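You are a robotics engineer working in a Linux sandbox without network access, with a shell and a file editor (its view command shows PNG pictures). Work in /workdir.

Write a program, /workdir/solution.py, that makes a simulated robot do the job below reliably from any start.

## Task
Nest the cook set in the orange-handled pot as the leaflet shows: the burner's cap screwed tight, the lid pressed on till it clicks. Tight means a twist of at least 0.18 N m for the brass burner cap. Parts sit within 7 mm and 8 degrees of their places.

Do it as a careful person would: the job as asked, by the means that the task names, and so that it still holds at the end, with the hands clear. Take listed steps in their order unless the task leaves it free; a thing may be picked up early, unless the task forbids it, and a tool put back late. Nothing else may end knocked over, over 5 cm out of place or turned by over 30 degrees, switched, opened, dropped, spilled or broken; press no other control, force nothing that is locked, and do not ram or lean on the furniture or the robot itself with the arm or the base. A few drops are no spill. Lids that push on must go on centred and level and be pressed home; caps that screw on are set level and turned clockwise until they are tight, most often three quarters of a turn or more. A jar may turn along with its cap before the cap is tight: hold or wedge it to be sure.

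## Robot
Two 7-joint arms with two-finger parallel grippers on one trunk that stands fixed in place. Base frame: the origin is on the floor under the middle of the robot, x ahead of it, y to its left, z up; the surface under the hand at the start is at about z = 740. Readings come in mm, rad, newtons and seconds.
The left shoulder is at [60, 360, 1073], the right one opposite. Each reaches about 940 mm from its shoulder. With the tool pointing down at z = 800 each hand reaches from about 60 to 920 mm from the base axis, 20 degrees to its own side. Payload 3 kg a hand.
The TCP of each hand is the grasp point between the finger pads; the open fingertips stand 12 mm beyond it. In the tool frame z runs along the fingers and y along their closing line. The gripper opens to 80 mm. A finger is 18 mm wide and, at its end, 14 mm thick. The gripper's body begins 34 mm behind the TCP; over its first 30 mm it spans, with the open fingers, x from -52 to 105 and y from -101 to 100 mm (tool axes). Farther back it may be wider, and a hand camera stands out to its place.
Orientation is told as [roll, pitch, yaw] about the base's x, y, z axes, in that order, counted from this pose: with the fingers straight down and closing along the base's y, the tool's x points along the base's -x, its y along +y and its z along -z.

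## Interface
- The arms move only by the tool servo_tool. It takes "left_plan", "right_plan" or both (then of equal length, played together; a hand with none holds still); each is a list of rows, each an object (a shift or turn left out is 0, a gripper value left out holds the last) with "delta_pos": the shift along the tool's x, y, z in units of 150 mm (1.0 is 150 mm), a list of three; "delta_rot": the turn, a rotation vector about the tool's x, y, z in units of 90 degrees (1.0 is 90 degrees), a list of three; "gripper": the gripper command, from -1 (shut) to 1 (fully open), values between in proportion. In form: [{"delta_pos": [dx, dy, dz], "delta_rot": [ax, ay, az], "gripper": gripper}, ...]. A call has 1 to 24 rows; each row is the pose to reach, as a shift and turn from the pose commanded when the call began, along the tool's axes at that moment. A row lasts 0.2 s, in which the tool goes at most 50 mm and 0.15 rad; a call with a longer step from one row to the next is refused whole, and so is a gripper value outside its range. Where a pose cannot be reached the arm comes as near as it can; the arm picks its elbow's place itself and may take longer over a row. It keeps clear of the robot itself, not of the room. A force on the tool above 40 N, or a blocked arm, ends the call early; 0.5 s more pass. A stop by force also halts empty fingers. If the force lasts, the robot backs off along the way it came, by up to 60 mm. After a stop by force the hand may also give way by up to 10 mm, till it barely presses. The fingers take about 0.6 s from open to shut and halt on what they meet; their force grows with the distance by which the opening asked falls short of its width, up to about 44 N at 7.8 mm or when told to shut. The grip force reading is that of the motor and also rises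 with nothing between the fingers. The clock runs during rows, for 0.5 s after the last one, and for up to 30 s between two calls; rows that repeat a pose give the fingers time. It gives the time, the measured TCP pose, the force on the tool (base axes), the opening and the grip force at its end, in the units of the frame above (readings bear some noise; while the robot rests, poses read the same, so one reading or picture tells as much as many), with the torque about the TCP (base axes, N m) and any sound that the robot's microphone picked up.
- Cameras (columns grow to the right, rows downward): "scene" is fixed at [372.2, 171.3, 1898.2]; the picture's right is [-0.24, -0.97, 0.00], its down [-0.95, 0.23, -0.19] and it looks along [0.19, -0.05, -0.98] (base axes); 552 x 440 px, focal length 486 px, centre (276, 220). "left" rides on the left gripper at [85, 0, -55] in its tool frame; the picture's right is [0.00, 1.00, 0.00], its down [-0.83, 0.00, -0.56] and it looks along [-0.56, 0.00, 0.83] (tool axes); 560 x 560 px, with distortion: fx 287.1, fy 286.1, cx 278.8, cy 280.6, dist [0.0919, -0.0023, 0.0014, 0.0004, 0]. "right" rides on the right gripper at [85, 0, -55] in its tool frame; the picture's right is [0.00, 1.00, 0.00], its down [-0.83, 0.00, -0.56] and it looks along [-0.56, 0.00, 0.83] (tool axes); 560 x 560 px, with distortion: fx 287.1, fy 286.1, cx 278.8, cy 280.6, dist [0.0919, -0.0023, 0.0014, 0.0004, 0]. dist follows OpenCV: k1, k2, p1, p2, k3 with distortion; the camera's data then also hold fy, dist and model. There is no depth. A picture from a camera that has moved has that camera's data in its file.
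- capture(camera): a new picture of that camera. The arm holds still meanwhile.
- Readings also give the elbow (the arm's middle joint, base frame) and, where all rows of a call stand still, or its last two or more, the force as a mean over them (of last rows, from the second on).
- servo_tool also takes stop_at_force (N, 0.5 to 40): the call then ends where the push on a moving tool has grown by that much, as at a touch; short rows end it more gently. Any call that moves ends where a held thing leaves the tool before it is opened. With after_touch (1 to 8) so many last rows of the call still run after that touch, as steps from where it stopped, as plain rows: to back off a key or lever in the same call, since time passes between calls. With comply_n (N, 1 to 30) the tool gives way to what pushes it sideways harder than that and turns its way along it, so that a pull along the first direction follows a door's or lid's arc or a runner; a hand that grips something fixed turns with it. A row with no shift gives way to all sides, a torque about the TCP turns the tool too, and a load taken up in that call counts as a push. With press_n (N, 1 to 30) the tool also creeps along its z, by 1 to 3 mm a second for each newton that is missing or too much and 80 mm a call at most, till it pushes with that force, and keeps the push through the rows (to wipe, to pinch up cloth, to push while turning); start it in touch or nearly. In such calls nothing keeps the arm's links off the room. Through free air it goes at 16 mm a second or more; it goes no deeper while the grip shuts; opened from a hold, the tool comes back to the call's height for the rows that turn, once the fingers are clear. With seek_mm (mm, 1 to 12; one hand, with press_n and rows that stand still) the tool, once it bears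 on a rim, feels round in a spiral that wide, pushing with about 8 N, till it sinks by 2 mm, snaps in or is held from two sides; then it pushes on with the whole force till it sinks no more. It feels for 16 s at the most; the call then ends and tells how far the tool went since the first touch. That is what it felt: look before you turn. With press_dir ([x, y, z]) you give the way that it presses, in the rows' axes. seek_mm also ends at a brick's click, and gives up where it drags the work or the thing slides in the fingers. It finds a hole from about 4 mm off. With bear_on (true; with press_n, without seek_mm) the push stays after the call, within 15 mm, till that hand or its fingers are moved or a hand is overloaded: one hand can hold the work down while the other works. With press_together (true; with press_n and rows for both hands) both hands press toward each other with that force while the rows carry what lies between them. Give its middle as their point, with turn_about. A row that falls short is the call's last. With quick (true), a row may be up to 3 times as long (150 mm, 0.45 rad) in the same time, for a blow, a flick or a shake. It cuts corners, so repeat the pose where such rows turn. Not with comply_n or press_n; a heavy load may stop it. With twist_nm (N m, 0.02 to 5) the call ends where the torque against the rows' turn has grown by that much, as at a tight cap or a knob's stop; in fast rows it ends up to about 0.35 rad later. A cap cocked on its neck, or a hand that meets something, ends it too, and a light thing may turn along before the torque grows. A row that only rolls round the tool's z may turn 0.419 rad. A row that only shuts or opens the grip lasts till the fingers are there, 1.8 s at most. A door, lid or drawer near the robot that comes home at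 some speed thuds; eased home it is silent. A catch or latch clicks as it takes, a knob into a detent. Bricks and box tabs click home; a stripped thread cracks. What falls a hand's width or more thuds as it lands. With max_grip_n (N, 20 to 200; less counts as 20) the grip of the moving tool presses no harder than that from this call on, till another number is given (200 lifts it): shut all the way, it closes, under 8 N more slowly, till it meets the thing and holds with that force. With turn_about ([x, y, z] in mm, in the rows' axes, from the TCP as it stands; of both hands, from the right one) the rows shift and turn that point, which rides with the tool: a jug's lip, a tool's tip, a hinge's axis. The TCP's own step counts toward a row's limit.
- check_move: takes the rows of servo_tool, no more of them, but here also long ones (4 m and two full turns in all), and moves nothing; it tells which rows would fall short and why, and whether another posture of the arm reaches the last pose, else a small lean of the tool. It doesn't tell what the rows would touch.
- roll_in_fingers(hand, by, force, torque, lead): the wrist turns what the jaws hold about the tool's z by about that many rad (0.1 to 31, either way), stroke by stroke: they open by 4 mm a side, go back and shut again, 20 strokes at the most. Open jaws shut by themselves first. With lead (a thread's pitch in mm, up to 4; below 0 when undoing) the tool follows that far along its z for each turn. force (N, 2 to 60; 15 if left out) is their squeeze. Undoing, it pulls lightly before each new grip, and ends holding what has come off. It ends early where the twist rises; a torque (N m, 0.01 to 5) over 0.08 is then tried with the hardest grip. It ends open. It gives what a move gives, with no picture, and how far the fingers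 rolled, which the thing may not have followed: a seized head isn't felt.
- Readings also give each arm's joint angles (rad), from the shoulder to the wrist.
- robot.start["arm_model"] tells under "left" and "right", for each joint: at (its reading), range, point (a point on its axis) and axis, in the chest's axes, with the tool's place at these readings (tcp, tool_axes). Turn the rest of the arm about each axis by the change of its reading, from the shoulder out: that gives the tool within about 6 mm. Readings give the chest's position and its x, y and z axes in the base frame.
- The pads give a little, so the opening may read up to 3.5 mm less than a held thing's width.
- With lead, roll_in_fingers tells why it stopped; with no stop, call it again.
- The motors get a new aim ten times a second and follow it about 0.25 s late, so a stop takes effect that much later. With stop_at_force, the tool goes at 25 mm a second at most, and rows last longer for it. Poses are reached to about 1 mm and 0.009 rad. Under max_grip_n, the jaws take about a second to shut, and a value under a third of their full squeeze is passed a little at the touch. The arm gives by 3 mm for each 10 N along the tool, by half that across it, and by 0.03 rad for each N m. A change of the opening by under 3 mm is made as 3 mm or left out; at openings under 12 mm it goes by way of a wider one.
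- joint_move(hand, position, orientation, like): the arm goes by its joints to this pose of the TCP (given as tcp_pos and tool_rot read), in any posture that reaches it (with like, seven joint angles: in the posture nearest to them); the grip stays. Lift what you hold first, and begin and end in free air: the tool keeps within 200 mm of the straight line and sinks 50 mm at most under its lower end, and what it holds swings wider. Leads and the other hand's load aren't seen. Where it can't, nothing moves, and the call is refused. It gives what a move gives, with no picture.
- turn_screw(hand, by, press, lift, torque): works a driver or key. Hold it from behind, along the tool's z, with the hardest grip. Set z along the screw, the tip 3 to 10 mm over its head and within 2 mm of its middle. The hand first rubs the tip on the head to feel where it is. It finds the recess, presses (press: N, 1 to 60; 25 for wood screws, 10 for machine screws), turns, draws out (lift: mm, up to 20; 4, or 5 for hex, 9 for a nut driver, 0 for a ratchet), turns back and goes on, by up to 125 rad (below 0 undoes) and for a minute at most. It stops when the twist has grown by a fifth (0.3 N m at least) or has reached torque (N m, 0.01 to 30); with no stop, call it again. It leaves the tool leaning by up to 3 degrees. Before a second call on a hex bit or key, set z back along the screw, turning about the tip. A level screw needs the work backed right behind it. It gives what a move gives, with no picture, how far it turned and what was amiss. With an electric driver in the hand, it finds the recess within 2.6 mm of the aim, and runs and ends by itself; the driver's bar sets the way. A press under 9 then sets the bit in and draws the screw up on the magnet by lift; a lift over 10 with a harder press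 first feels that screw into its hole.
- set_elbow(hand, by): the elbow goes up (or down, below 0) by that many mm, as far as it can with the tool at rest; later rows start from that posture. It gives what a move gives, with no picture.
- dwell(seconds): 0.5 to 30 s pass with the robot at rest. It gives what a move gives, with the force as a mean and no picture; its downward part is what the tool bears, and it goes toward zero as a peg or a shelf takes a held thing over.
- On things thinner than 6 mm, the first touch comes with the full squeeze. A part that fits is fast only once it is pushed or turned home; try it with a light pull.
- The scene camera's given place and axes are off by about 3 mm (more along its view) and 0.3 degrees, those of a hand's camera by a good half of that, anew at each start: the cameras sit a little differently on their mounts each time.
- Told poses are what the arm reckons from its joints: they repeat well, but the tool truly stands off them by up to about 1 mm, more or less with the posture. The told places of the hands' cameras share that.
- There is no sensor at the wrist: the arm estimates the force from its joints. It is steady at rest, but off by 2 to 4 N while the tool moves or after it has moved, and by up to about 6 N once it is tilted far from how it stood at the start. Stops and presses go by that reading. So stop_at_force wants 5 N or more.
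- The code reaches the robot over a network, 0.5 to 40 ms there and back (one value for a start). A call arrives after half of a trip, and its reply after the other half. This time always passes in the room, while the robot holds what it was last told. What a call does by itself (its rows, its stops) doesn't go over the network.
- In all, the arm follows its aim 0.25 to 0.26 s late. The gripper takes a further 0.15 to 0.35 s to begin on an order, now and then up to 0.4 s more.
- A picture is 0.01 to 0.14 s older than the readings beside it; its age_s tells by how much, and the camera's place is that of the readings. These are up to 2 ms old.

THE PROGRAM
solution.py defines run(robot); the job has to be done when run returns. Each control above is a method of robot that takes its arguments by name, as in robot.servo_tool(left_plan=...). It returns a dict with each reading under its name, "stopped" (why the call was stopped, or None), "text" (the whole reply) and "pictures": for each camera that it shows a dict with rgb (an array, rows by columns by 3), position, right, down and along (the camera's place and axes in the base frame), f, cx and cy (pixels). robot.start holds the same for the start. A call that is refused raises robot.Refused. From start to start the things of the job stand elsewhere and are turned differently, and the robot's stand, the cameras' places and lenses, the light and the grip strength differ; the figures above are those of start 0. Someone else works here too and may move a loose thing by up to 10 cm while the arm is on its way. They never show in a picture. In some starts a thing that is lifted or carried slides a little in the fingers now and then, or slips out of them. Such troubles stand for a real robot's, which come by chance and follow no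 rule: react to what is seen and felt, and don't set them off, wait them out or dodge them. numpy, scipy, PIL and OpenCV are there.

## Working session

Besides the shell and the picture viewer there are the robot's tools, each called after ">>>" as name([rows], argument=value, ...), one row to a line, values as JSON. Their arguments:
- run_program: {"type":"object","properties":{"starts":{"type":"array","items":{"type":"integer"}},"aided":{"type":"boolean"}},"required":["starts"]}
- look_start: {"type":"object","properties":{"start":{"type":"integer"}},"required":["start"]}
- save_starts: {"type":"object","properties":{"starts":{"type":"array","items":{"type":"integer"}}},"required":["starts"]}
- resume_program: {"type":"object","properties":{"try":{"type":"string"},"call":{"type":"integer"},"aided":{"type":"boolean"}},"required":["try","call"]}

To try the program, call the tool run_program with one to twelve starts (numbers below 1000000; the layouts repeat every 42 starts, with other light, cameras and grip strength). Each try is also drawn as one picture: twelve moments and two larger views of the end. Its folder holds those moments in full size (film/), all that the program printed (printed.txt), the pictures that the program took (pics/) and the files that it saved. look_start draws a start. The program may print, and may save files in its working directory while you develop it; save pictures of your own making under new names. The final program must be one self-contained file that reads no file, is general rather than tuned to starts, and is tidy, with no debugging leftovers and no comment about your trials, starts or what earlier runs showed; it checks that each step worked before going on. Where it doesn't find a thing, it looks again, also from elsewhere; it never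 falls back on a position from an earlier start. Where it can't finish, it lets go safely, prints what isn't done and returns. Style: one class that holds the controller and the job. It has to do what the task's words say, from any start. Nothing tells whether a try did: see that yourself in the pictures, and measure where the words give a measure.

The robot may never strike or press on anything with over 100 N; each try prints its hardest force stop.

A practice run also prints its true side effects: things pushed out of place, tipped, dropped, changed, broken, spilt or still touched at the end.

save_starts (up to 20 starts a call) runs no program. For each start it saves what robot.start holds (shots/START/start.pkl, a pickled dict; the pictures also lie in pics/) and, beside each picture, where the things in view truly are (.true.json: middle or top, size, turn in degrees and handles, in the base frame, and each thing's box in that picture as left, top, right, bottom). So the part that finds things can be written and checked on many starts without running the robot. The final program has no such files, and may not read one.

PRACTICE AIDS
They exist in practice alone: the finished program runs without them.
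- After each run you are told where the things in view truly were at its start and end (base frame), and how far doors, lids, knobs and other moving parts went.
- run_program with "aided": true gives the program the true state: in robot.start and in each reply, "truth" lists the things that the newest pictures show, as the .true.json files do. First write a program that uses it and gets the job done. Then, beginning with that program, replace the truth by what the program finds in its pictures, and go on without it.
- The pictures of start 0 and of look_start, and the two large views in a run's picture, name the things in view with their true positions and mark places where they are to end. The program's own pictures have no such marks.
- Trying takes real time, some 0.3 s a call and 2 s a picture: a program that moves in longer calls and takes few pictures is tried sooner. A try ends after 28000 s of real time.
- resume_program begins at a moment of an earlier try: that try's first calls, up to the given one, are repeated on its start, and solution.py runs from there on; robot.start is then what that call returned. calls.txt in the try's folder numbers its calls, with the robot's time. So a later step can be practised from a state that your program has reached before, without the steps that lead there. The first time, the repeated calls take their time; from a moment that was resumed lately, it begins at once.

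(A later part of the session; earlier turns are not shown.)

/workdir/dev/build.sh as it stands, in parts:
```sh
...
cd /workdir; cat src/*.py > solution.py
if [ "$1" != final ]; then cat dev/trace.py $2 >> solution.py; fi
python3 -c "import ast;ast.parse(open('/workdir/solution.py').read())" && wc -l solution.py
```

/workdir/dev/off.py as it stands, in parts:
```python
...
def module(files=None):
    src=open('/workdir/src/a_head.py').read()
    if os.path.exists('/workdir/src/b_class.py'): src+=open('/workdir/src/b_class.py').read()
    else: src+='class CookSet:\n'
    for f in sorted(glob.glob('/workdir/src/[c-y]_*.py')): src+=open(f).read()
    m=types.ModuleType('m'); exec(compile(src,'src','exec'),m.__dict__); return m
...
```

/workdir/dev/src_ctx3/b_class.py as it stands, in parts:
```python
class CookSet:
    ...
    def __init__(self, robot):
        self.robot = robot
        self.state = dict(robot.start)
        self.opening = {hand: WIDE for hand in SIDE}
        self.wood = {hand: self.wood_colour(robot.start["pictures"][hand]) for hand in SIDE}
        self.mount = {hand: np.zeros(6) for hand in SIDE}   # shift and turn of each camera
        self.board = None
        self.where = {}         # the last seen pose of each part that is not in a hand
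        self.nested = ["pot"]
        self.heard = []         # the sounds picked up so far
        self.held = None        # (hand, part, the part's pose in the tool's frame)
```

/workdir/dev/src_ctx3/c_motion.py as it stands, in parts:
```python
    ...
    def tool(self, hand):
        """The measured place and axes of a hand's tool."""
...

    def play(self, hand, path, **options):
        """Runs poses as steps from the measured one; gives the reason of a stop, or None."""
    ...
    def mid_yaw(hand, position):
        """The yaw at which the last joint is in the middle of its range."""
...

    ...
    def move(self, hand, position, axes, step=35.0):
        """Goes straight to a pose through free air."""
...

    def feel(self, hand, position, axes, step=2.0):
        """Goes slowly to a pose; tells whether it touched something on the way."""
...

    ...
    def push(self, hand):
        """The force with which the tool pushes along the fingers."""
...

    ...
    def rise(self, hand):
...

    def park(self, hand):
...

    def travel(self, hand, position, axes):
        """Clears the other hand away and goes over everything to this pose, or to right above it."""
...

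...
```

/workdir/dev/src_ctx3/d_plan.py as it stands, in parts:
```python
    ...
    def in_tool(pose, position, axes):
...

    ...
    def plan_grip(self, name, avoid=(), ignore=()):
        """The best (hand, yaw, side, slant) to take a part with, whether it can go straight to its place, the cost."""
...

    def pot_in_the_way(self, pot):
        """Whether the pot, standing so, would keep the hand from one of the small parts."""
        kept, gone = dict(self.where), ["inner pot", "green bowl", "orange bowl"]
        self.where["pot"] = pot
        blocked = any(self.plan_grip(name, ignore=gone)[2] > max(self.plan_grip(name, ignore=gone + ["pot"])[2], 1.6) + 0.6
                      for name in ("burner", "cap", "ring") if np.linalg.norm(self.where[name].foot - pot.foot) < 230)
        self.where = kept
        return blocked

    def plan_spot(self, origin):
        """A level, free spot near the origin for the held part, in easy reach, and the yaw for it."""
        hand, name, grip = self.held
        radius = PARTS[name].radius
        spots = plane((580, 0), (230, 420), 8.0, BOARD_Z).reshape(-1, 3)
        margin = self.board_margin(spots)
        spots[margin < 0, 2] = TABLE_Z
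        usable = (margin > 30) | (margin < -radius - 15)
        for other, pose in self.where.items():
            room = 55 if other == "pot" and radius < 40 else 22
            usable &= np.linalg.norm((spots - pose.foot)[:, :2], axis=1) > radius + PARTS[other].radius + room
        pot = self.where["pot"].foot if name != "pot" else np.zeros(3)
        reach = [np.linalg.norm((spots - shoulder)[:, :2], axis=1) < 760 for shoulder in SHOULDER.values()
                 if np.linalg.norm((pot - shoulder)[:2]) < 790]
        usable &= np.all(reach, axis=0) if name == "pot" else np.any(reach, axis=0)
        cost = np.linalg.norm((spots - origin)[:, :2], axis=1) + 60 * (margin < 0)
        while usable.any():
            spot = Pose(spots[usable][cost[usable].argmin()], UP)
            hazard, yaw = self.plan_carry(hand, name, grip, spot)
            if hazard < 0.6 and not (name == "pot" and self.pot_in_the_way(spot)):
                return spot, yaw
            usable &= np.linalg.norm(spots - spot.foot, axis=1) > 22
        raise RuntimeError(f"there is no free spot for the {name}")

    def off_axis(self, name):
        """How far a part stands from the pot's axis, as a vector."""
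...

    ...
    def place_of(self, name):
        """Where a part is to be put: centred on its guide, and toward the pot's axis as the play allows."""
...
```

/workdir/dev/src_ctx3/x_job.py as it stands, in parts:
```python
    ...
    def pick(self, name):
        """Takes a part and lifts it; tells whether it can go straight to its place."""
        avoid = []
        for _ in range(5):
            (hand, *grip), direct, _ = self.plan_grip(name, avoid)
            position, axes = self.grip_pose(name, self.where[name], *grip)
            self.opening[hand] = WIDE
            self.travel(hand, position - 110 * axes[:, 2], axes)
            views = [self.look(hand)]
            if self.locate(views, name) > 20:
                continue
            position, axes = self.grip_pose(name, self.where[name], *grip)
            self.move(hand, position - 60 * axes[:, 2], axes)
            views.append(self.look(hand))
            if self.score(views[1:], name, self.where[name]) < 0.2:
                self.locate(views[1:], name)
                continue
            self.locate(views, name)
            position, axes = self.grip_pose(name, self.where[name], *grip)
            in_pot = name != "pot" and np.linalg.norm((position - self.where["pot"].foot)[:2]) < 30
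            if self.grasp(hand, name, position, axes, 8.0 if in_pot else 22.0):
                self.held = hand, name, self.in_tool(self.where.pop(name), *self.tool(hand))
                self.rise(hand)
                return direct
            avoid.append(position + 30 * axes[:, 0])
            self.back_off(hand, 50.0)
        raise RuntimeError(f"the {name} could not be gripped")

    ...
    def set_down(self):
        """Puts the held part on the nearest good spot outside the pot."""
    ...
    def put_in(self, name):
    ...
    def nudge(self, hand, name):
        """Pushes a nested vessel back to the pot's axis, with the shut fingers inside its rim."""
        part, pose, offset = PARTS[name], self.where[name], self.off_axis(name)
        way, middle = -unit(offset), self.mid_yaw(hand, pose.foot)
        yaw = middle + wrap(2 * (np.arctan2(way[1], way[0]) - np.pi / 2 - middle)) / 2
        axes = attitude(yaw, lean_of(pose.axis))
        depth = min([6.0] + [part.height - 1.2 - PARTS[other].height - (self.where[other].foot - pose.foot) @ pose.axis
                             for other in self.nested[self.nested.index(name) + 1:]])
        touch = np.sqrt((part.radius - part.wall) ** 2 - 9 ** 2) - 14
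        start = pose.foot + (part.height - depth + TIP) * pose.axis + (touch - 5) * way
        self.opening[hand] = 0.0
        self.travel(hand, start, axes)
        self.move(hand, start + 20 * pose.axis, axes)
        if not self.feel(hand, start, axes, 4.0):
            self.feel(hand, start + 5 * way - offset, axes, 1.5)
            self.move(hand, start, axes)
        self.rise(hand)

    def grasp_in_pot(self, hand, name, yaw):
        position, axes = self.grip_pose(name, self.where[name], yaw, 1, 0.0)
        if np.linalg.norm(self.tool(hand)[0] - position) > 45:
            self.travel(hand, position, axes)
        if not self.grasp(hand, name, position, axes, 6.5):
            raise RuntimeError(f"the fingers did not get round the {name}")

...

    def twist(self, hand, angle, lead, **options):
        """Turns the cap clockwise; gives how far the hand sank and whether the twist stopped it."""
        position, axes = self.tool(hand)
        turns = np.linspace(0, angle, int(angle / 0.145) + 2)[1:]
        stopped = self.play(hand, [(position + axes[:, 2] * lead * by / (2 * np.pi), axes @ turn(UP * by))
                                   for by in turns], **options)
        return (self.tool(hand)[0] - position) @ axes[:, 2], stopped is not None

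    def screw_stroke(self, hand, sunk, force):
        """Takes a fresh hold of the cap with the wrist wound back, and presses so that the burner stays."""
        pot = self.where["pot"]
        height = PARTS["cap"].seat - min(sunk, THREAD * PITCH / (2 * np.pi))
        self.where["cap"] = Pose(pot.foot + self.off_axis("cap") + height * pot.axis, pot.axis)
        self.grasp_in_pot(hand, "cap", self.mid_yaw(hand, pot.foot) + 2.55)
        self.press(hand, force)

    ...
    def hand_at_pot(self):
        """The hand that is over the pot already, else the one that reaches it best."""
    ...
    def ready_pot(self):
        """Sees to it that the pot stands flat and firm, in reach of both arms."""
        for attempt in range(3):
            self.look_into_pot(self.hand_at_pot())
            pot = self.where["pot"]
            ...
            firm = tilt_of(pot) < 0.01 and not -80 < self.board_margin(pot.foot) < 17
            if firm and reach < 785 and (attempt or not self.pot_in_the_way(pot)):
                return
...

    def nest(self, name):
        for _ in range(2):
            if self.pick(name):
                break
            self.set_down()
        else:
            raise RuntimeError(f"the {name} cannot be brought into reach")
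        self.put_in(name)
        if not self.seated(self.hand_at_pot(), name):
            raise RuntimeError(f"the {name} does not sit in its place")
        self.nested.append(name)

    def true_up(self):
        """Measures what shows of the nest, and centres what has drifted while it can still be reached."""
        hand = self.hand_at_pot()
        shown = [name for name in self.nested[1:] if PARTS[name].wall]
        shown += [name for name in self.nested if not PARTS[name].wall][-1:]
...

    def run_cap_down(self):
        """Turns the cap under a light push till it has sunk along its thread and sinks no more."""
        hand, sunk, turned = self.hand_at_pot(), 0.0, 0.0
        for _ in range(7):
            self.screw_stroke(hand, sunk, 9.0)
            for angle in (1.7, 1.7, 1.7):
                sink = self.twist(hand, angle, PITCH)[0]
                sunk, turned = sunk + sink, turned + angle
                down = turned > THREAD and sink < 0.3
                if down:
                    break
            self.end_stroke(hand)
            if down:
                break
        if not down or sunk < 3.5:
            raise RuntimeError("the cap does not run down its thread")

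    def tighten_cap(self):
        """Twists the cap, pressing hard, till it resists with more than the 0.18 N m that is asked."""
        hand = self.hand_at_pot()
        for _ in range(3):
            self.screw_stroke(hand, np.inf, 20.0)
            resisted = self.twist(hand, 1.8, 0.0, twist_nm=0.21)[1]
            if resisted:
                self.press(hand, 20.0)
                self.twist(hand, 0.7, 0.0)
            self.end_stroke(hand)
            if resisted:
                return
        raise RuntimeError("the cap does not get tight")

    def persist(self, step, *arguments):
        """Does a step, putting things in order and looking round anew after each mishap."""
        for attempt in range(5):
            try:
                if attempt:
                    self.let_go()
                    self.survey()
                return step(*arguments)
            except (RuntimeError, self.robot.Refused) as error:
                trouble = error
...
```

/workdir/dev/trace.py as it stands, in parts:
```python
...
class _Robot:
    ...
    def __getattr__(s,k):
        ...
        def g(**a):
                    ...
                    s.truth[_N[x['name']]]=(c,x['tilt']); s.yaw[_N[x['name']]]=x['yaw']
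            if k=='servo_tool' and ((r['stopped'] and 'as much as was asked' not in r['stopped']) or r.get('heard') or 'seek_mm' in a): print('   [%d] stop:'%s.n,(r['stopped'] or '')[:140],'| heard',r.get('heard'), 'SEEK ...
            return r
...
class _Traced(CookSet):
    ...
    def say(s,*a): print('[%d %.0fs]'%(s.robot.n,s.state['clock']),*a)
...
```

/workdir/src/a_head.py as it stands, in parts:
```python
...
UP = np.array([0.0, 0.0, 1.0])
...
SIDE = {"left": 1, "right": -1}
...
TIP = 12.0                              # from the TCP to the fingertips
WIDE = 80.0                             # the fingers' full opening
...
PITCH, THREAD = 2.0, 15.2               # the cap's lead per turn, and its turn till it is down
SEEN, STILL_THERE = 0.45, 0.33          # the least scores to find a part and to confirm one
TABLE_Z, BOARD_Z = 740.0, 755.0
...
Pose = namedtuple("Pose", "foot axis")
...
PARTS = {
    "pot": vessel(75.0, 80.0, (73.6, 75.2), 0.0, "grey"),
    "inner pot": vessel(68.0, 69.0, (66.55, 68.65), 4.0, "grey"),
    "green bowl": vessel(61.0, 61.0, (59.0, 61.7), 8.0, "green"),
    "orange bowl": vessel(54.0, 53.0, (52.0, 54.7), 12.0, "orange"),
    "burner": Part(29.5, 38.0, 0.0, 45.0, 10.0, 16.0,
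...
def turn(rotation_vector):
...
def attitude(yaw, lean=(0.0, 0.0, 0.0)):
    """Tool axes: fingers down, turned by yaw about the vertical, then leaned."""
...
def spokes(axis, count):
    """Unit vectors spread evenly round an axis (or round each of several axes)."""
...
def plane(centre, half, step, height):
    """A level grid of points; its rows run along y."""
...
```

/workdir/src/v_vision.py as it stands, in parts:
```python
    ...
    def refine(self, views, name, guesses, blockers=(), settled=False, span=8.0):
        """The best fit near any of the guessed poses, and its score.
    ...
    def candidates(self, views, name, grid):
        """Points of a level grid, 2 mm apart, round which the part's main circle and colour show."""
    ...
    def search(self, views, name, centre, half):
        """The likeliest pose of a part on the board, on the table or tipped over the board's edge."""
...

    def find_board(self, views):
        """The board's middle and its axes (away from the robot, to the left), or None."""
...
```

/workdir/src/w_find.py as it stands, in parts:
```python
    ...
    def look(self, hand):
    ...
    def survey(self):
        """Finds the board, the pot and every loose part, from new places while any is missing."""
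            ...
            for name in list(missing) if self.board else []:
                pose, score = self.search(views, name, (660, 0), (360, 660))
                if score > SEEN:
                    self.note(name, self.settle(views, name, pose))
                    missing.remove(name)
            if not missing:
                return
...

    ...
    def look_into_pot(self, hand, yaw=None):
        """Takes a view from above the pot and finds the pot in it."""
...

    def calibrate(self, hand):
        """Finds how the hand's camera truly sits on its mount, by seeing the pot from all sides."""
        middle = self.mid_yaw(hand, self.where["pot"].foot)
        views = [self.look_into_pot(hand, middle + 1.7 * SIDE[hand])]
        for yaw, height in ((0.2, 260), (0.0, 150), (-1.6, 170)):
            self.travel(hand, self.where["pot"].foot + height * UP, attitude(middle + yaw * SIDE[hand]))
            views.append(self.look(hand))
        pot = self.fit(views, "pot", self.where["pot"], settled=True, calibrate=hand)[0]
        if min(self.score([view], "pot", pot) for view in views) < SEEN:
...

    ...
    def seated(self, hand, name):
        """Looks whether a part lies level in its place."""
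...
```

```bash
cd /workdir; python3 - <<'EOF'
def sub(p,old,new):
    s=open(p).read(); assert s.count(old)==1,(p,old,s.count(old)); open(p,'w').write(s.replace(old,new))
def between(p,a,b,new):
    s=open(p).read(); i=s.index(a); k=s.index(b,i) if b else len(s); open(p,'w').write(s[:i]+new+s[k:])
X='src/x_job.py'
between(X,'        depth = min([6.0]','    def grasp_in_pot','''        depth = min([6.0] + [part.seat + part.height - PARTS[other].seat - PARTS[other].height - 2.0
                             for other in self.nested[self.nested.index(name) + 1:]])
        touch = np.sqrt((part.radius - part.wall) ** 2 - 9 ** 2) - 14
        contact = pose.foot + (part.height - depth + TIP) * pose.axis + touch * way
        self.opening[hand] = 0.0
        self.travel(hand, contact - 3.5 * way, axes)
        self.move(hand, contact - 3.5 * way + 20 * pose.axis, axes)
        if not self.feel(hand, contact - 3.5 * way, axes, 4.0):
            self.feel(hand, contact - offset, axes, 1.5)
            self.move(hand, contact - offset - 2 * way + 10 * pose.axis, axes)
        self.rise(hand)

''')
between(X,'    def twist(','    def screw_stroke','''    def twist(self, hand, angle, lead):
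        """Turns the cap clockwise, following its thread; gives how far the hand sank."""
        position, axes = self.tool(hand)
        self.play(hand, [(position + axes[:, 2] * lead * by / (2 * np.pi), axes @ turn(UP * by))
                         for by in np.linspace(0, angle, int(angle / 0.145) + 2)[1:]])
        return (self.tool(hand)[0] - position) @ axes[:, 2]

    def resists(self, hand):
        """Turns the cap a little from rest; tells whether that took the twist of a tight one."""
        position, axes = self.tool(hand)
        path = [(position, axes @ turn(UP * 0.07 * max(k, 0))) for k in range(-2, 7)]
        return "torque" in str(self.play(hand, path, twist_nm=TIGHT))

''')
sub(X,'def screw_stroke(self, hand, sunk, force):','def screw_stroke(self, hand, force):')
sub(X,'''min(sunk, THREAD''','''min(self.sunk, THREAD''')
between(X,'    def nest(self','    def true_up','''    def nest(self, name):
        """Brings a part to its place, unless it has come to lie there already."""
        there = np.linalg.norm(self.where[name].foot - self.place_of(name).foot) < 12
        if not (there and name != "lid" and self.seated(self.hand_at_pot(), name)):
            for _ in range(2):
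                if self.pick(name):
                    break
                self.set_down()
            else:
                raise RuntimeError(f"the {name} cannot be brought into reach")
            self.put_in(name)
            if not self.seated(self.hand_at_pot(), name):
                raise RuntimeError(f"the {name} does not sit in its place")
        self.nested.append(name)

''')
between(X,'    def run_cap_down',None,'''    def run_cap_down(self):
        """Turns the cap under a light push till it has sunk along its thread and sinks no more."""
        hand, down = self.hand_at_pot(), False
        while not down and self.turned < 2.5 * THREAD:
            self.screw_stroke(hand, 9.0)
            for angle in (1.7, 1.7, 1.7):
                sink = self.twist(hand, angle, PITCH)
                self.sunk, self.turned = self.sunk + sink, self.turned + angle
                down = self.turned > THREAD and self.sunk > 3.5 and sink < 0.3
                if down:
                    break
            self.end_stroke(hand)
        if not down:
            raise RuntimeError("the cap does not run down its thread")

    def tighten_cap(self):
        """Twists the cap home, pressing hard so that the burner holds, and tests that it is tight."""
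        hand = self.hand_at_pot()
        for _ in range(4):
            self.screw_stroke(hand, 20.0)
            self.twist(hand, 0.7, 0.0)
            tight = any(self.resists(hand) for _ in range(4))
            self.end_stroke(hand)
            if tight:
                self.undone.remove("tighten the cap")
                return
            self.true_up()

    def persist(self, step, *arguments):
        """Does a step, putting things in order and looking round anew after each mishap."""
        for attempt in range(5):
            try:
                if attempt:
                    self.let_go()
                    self.survey()
                return step(*arguments)
            except (RuntimeError, self.robot.Refused) as error:
                trouble = error
                print("Trouble:", trouble)
        raise RuntimeError(trouble)

    def let_go(self):
        """Puts down what is held, and lifts both hands clear."""
        if self.held:
            self.set_down()
        for hand in SIDE:
            self.rise(hand)
            self.opening[hand] = WIDE

    def withdraw(self):
        self.let_go()
        for hand in SIDE:
            self.park(hand)

    def fill(self):
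        """Nests the parts that are still out, in the order of the leaflet."""
        for name in list(PARTS)[len(self.nested):]:
            self.persist(self.nest, name)
            if name == "cap":
                self.persist(self.run_cap_down)
                self.persist(self.tighten_cap)
            if name != "lid":
                self.persist(self.true_up)

    def work(self):
        try:
            self.survey()
            self.persist(self.ready_pot)
            for hand in SIDE:
                self.persist(self.calibrate, hand)
            self.fill()
        except (RuntimeError, self.robot.Refused) as trouble:
            print("Giving up:", trouble)
        for _ in range(3):
            try:
                self.withdraw()
                break
            except (RuntimeError, self.robot.Refused) as trouble:
                print("Trouble:", trouble)
        undone = self.undone + [f"nest the {name}" for name in PARTS if name not in self.nested]
        undone += [f"centre the {name}" for name in self.nested if name in self.where
                   and np.linalg.norm(self.off_axis(name)) > 7]
        print("Not done: " + ", ".join(undone) if undone else "The set is nested, the cap tight and the lid home.")
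''')
sub('src/a_head.py','SEEN, STILL','TIGHT = 0.18                            # N m, the twist of a tight cap\nSEEN, STILL')
sub('src/b_class.py','''        self.heard = []''','''        self.undone = ["tighten the cap"]
        self.turned = self.sunk = 0.0       # the cap's progress along its thread
        self.heard = []''')
sub('src/d_plan.py','''    def pot_in_the_way(self, pot):
        """Whether the pot, standing so, would keep the hand from one of the small parts."""''','''    def hindrance(self, pot):
        """How much the pot, standing so, would keep the hand from one of the small parts."""''')
between('src/d_plan.py','        blocked = any(','    def plan_spot','''        worst = max((self.plan_grip(name, ignore=gone)[2] - max(self.plan_grip(name, ignore=gone + ["pot"])[2], 1.6)
                     for name in ("burner", "cap", "ring") if np.linalg.norm(self.where[name].foot - pot.foot) < 230),
                    default=0.0)
        self.where = kept
        return worst

''')
sub('src/d_plan.py','self.pot_in_the_way(spot))','self.hindrance(spot) > 0.6)')
sub(X,'(attempt or not self.pot_in_the_way(pot))','(attempt or self.hindrance(pot) < 1.2)')
V='src/v_vision.py'
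sub(V,'    def find_board(','''    def search_pot(self, views, name):
        """The likeliest pose of a part in or on the pot, at any height and lean."""
        part, pot, found = PARTS[name], self.where["pot"], []
        height = part.outlines[0][1]
        leans = [UP] + [turn(0.35 * way) @ UP for way in spokes(UP, 8)]
        for level in np.arange(min(part.seat, PARTS["burner"].seat) if name != "lid" else part.seat, 100, 12):
            for point in self.candidates(views, name, plane(pot.foot, (120, 120), 2.0, pot.foot[2] + level + height))[:1]:
                found.append(self.refine(views, name, [Pose(point - height * axis, axis) for axis in leans], span=9.0))
        return max(found, key=lambda candidate: candidate[1])

    def find_board(''')
W='src/w_find.py'
sub(W,'''                pose, score = self.search(views, name, (660, 0), (360, 660))
''','''                pose, score = self.search(views, name, (660, 0), (360, 660))
                if name == self.under_way:
                    pose, score = max((pose, score), self.search_pot(self.look_round_pot(), name),
                                      key=lambda found: found[1])
''')
sub(W,'''    def calibrate(self, hand):
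        """Finds how the hand's camera truly sits on its mount, by seeing the pot from all sides."""
        middle = self.mid_yaw(hand, self.where["pot"].foot)
        views = [self.look_into_pot(hand, middle + 1.7 * SIDE[hand])]
        for yaw, height in ((0.2, 260), (0.0, 150), (-1.6, 170)):
            self.travel(hand, self.where["pot"].foot + height * UP, attitude(middle + yaw * SIDE[hand]))
            views.append(self.look(hand))
''','''    def look_round_pot(self, hand):
        """Views of the pot from several sides and heights."""
        middle = self.mid_yaw(hand, self.where["pot"].foot)
        views = [self.look_into_pot(hand, middle + 1.7 * SIDE[hand])]
        for yaw, height in ((0.2, 260), (0.0, 150), (-1.6, 170)):
            self.travel(hand, self.where["pot"].foot + height * UP, attitude(middle + yaw * SIDE[hand]))
            views.append(self.look(hand))
        return views

    def calibrate(self, hand):
        """Finds how the hand's camera truly sits on its mount, by seeing the pot from all sides."""
        views = self.look_round_pot(hand)
''')
sub(W,'self.look_round_pot(), name','self.look_round_pot(self.hand_at_pot()), name')
sub('src/b_class.py','''        self.undone =''','''        self.under_way = None   # the part that has been taken up but is not yet nested
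        self.undone =''')
sub(X,'''                self.held = hand, name, self.in_tool(self.where.pop(name), *self.tool(hand))
''','''                self.held = hand, name, self.in_tool(self.where.pop(name), *self.tool(hand))
                self.under_way = name if name != "pot" else None
''')
T='dev/trace.py'
between(T,'    def twist(','    def run_cap_down','''    def twist(s,h,a,l):
        r=super().twist(h,a,l); s.sinks=getattr(s,'sinks',[])+['%.1f'%r]; return r
    def end_stroke(s,h):
        s.say('  stroke',getattr(s,'sinks',''),s.tool(h)[0],'F',np.array(s.state[h+'_force'])); s.sinks=[]; super().end_stroke(h)
    def resists(s,h):
        f=s.push(h); r=super().resists(h); s.sinks=getattr(s,'sinks',[])+['%s@%.0fN'%(r,f)]; return r
    def hindrance(s,p):
        r=super().hindrance(p)
        if r>0.3 and not s.held: s.say(' hindrance %.1f'%r)
        return r
''')
sub(T,"'as much as was asked' not in r['stopped']","'as much as was asked' not in r['stopped'] and 'amount asked' not in r['stopped']")
EOF
cat src/b_class.py; dev/build.sh trace
```

```text
class CookSet:
    """The robot's controller and the job. A step that goes wrong raises RuntimeError."""

    def __init__(self, robot):
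        self.robot = robot
        self.state = dict(robot.start)
        self.opening = {hand: WIDE for hand in SIDE}
        self.wood = {hand: self.wood_colour(robot.start["pictures"][hand]) for hand in SIDE}
        self.mount = {hand: np.zeros(6) for hand in SIDE}   # shift and turn of each camera
        self.board = None
        self.where = {}         # the last seen pose of each part that is not in a hand
        self.nested = ["pot"]
        self.under_way = None   # the part that has been taken up but is not yet nested
        self.undone = ["tighten the cap"]
        self.turned = self.sunk = 0.0       # the cap's progress along its thread
        self.heard = []         # the sounds picked up so far
        self.held = None        # (hand, part, the part's pose in the tool's frame)

1232 solution.py
```

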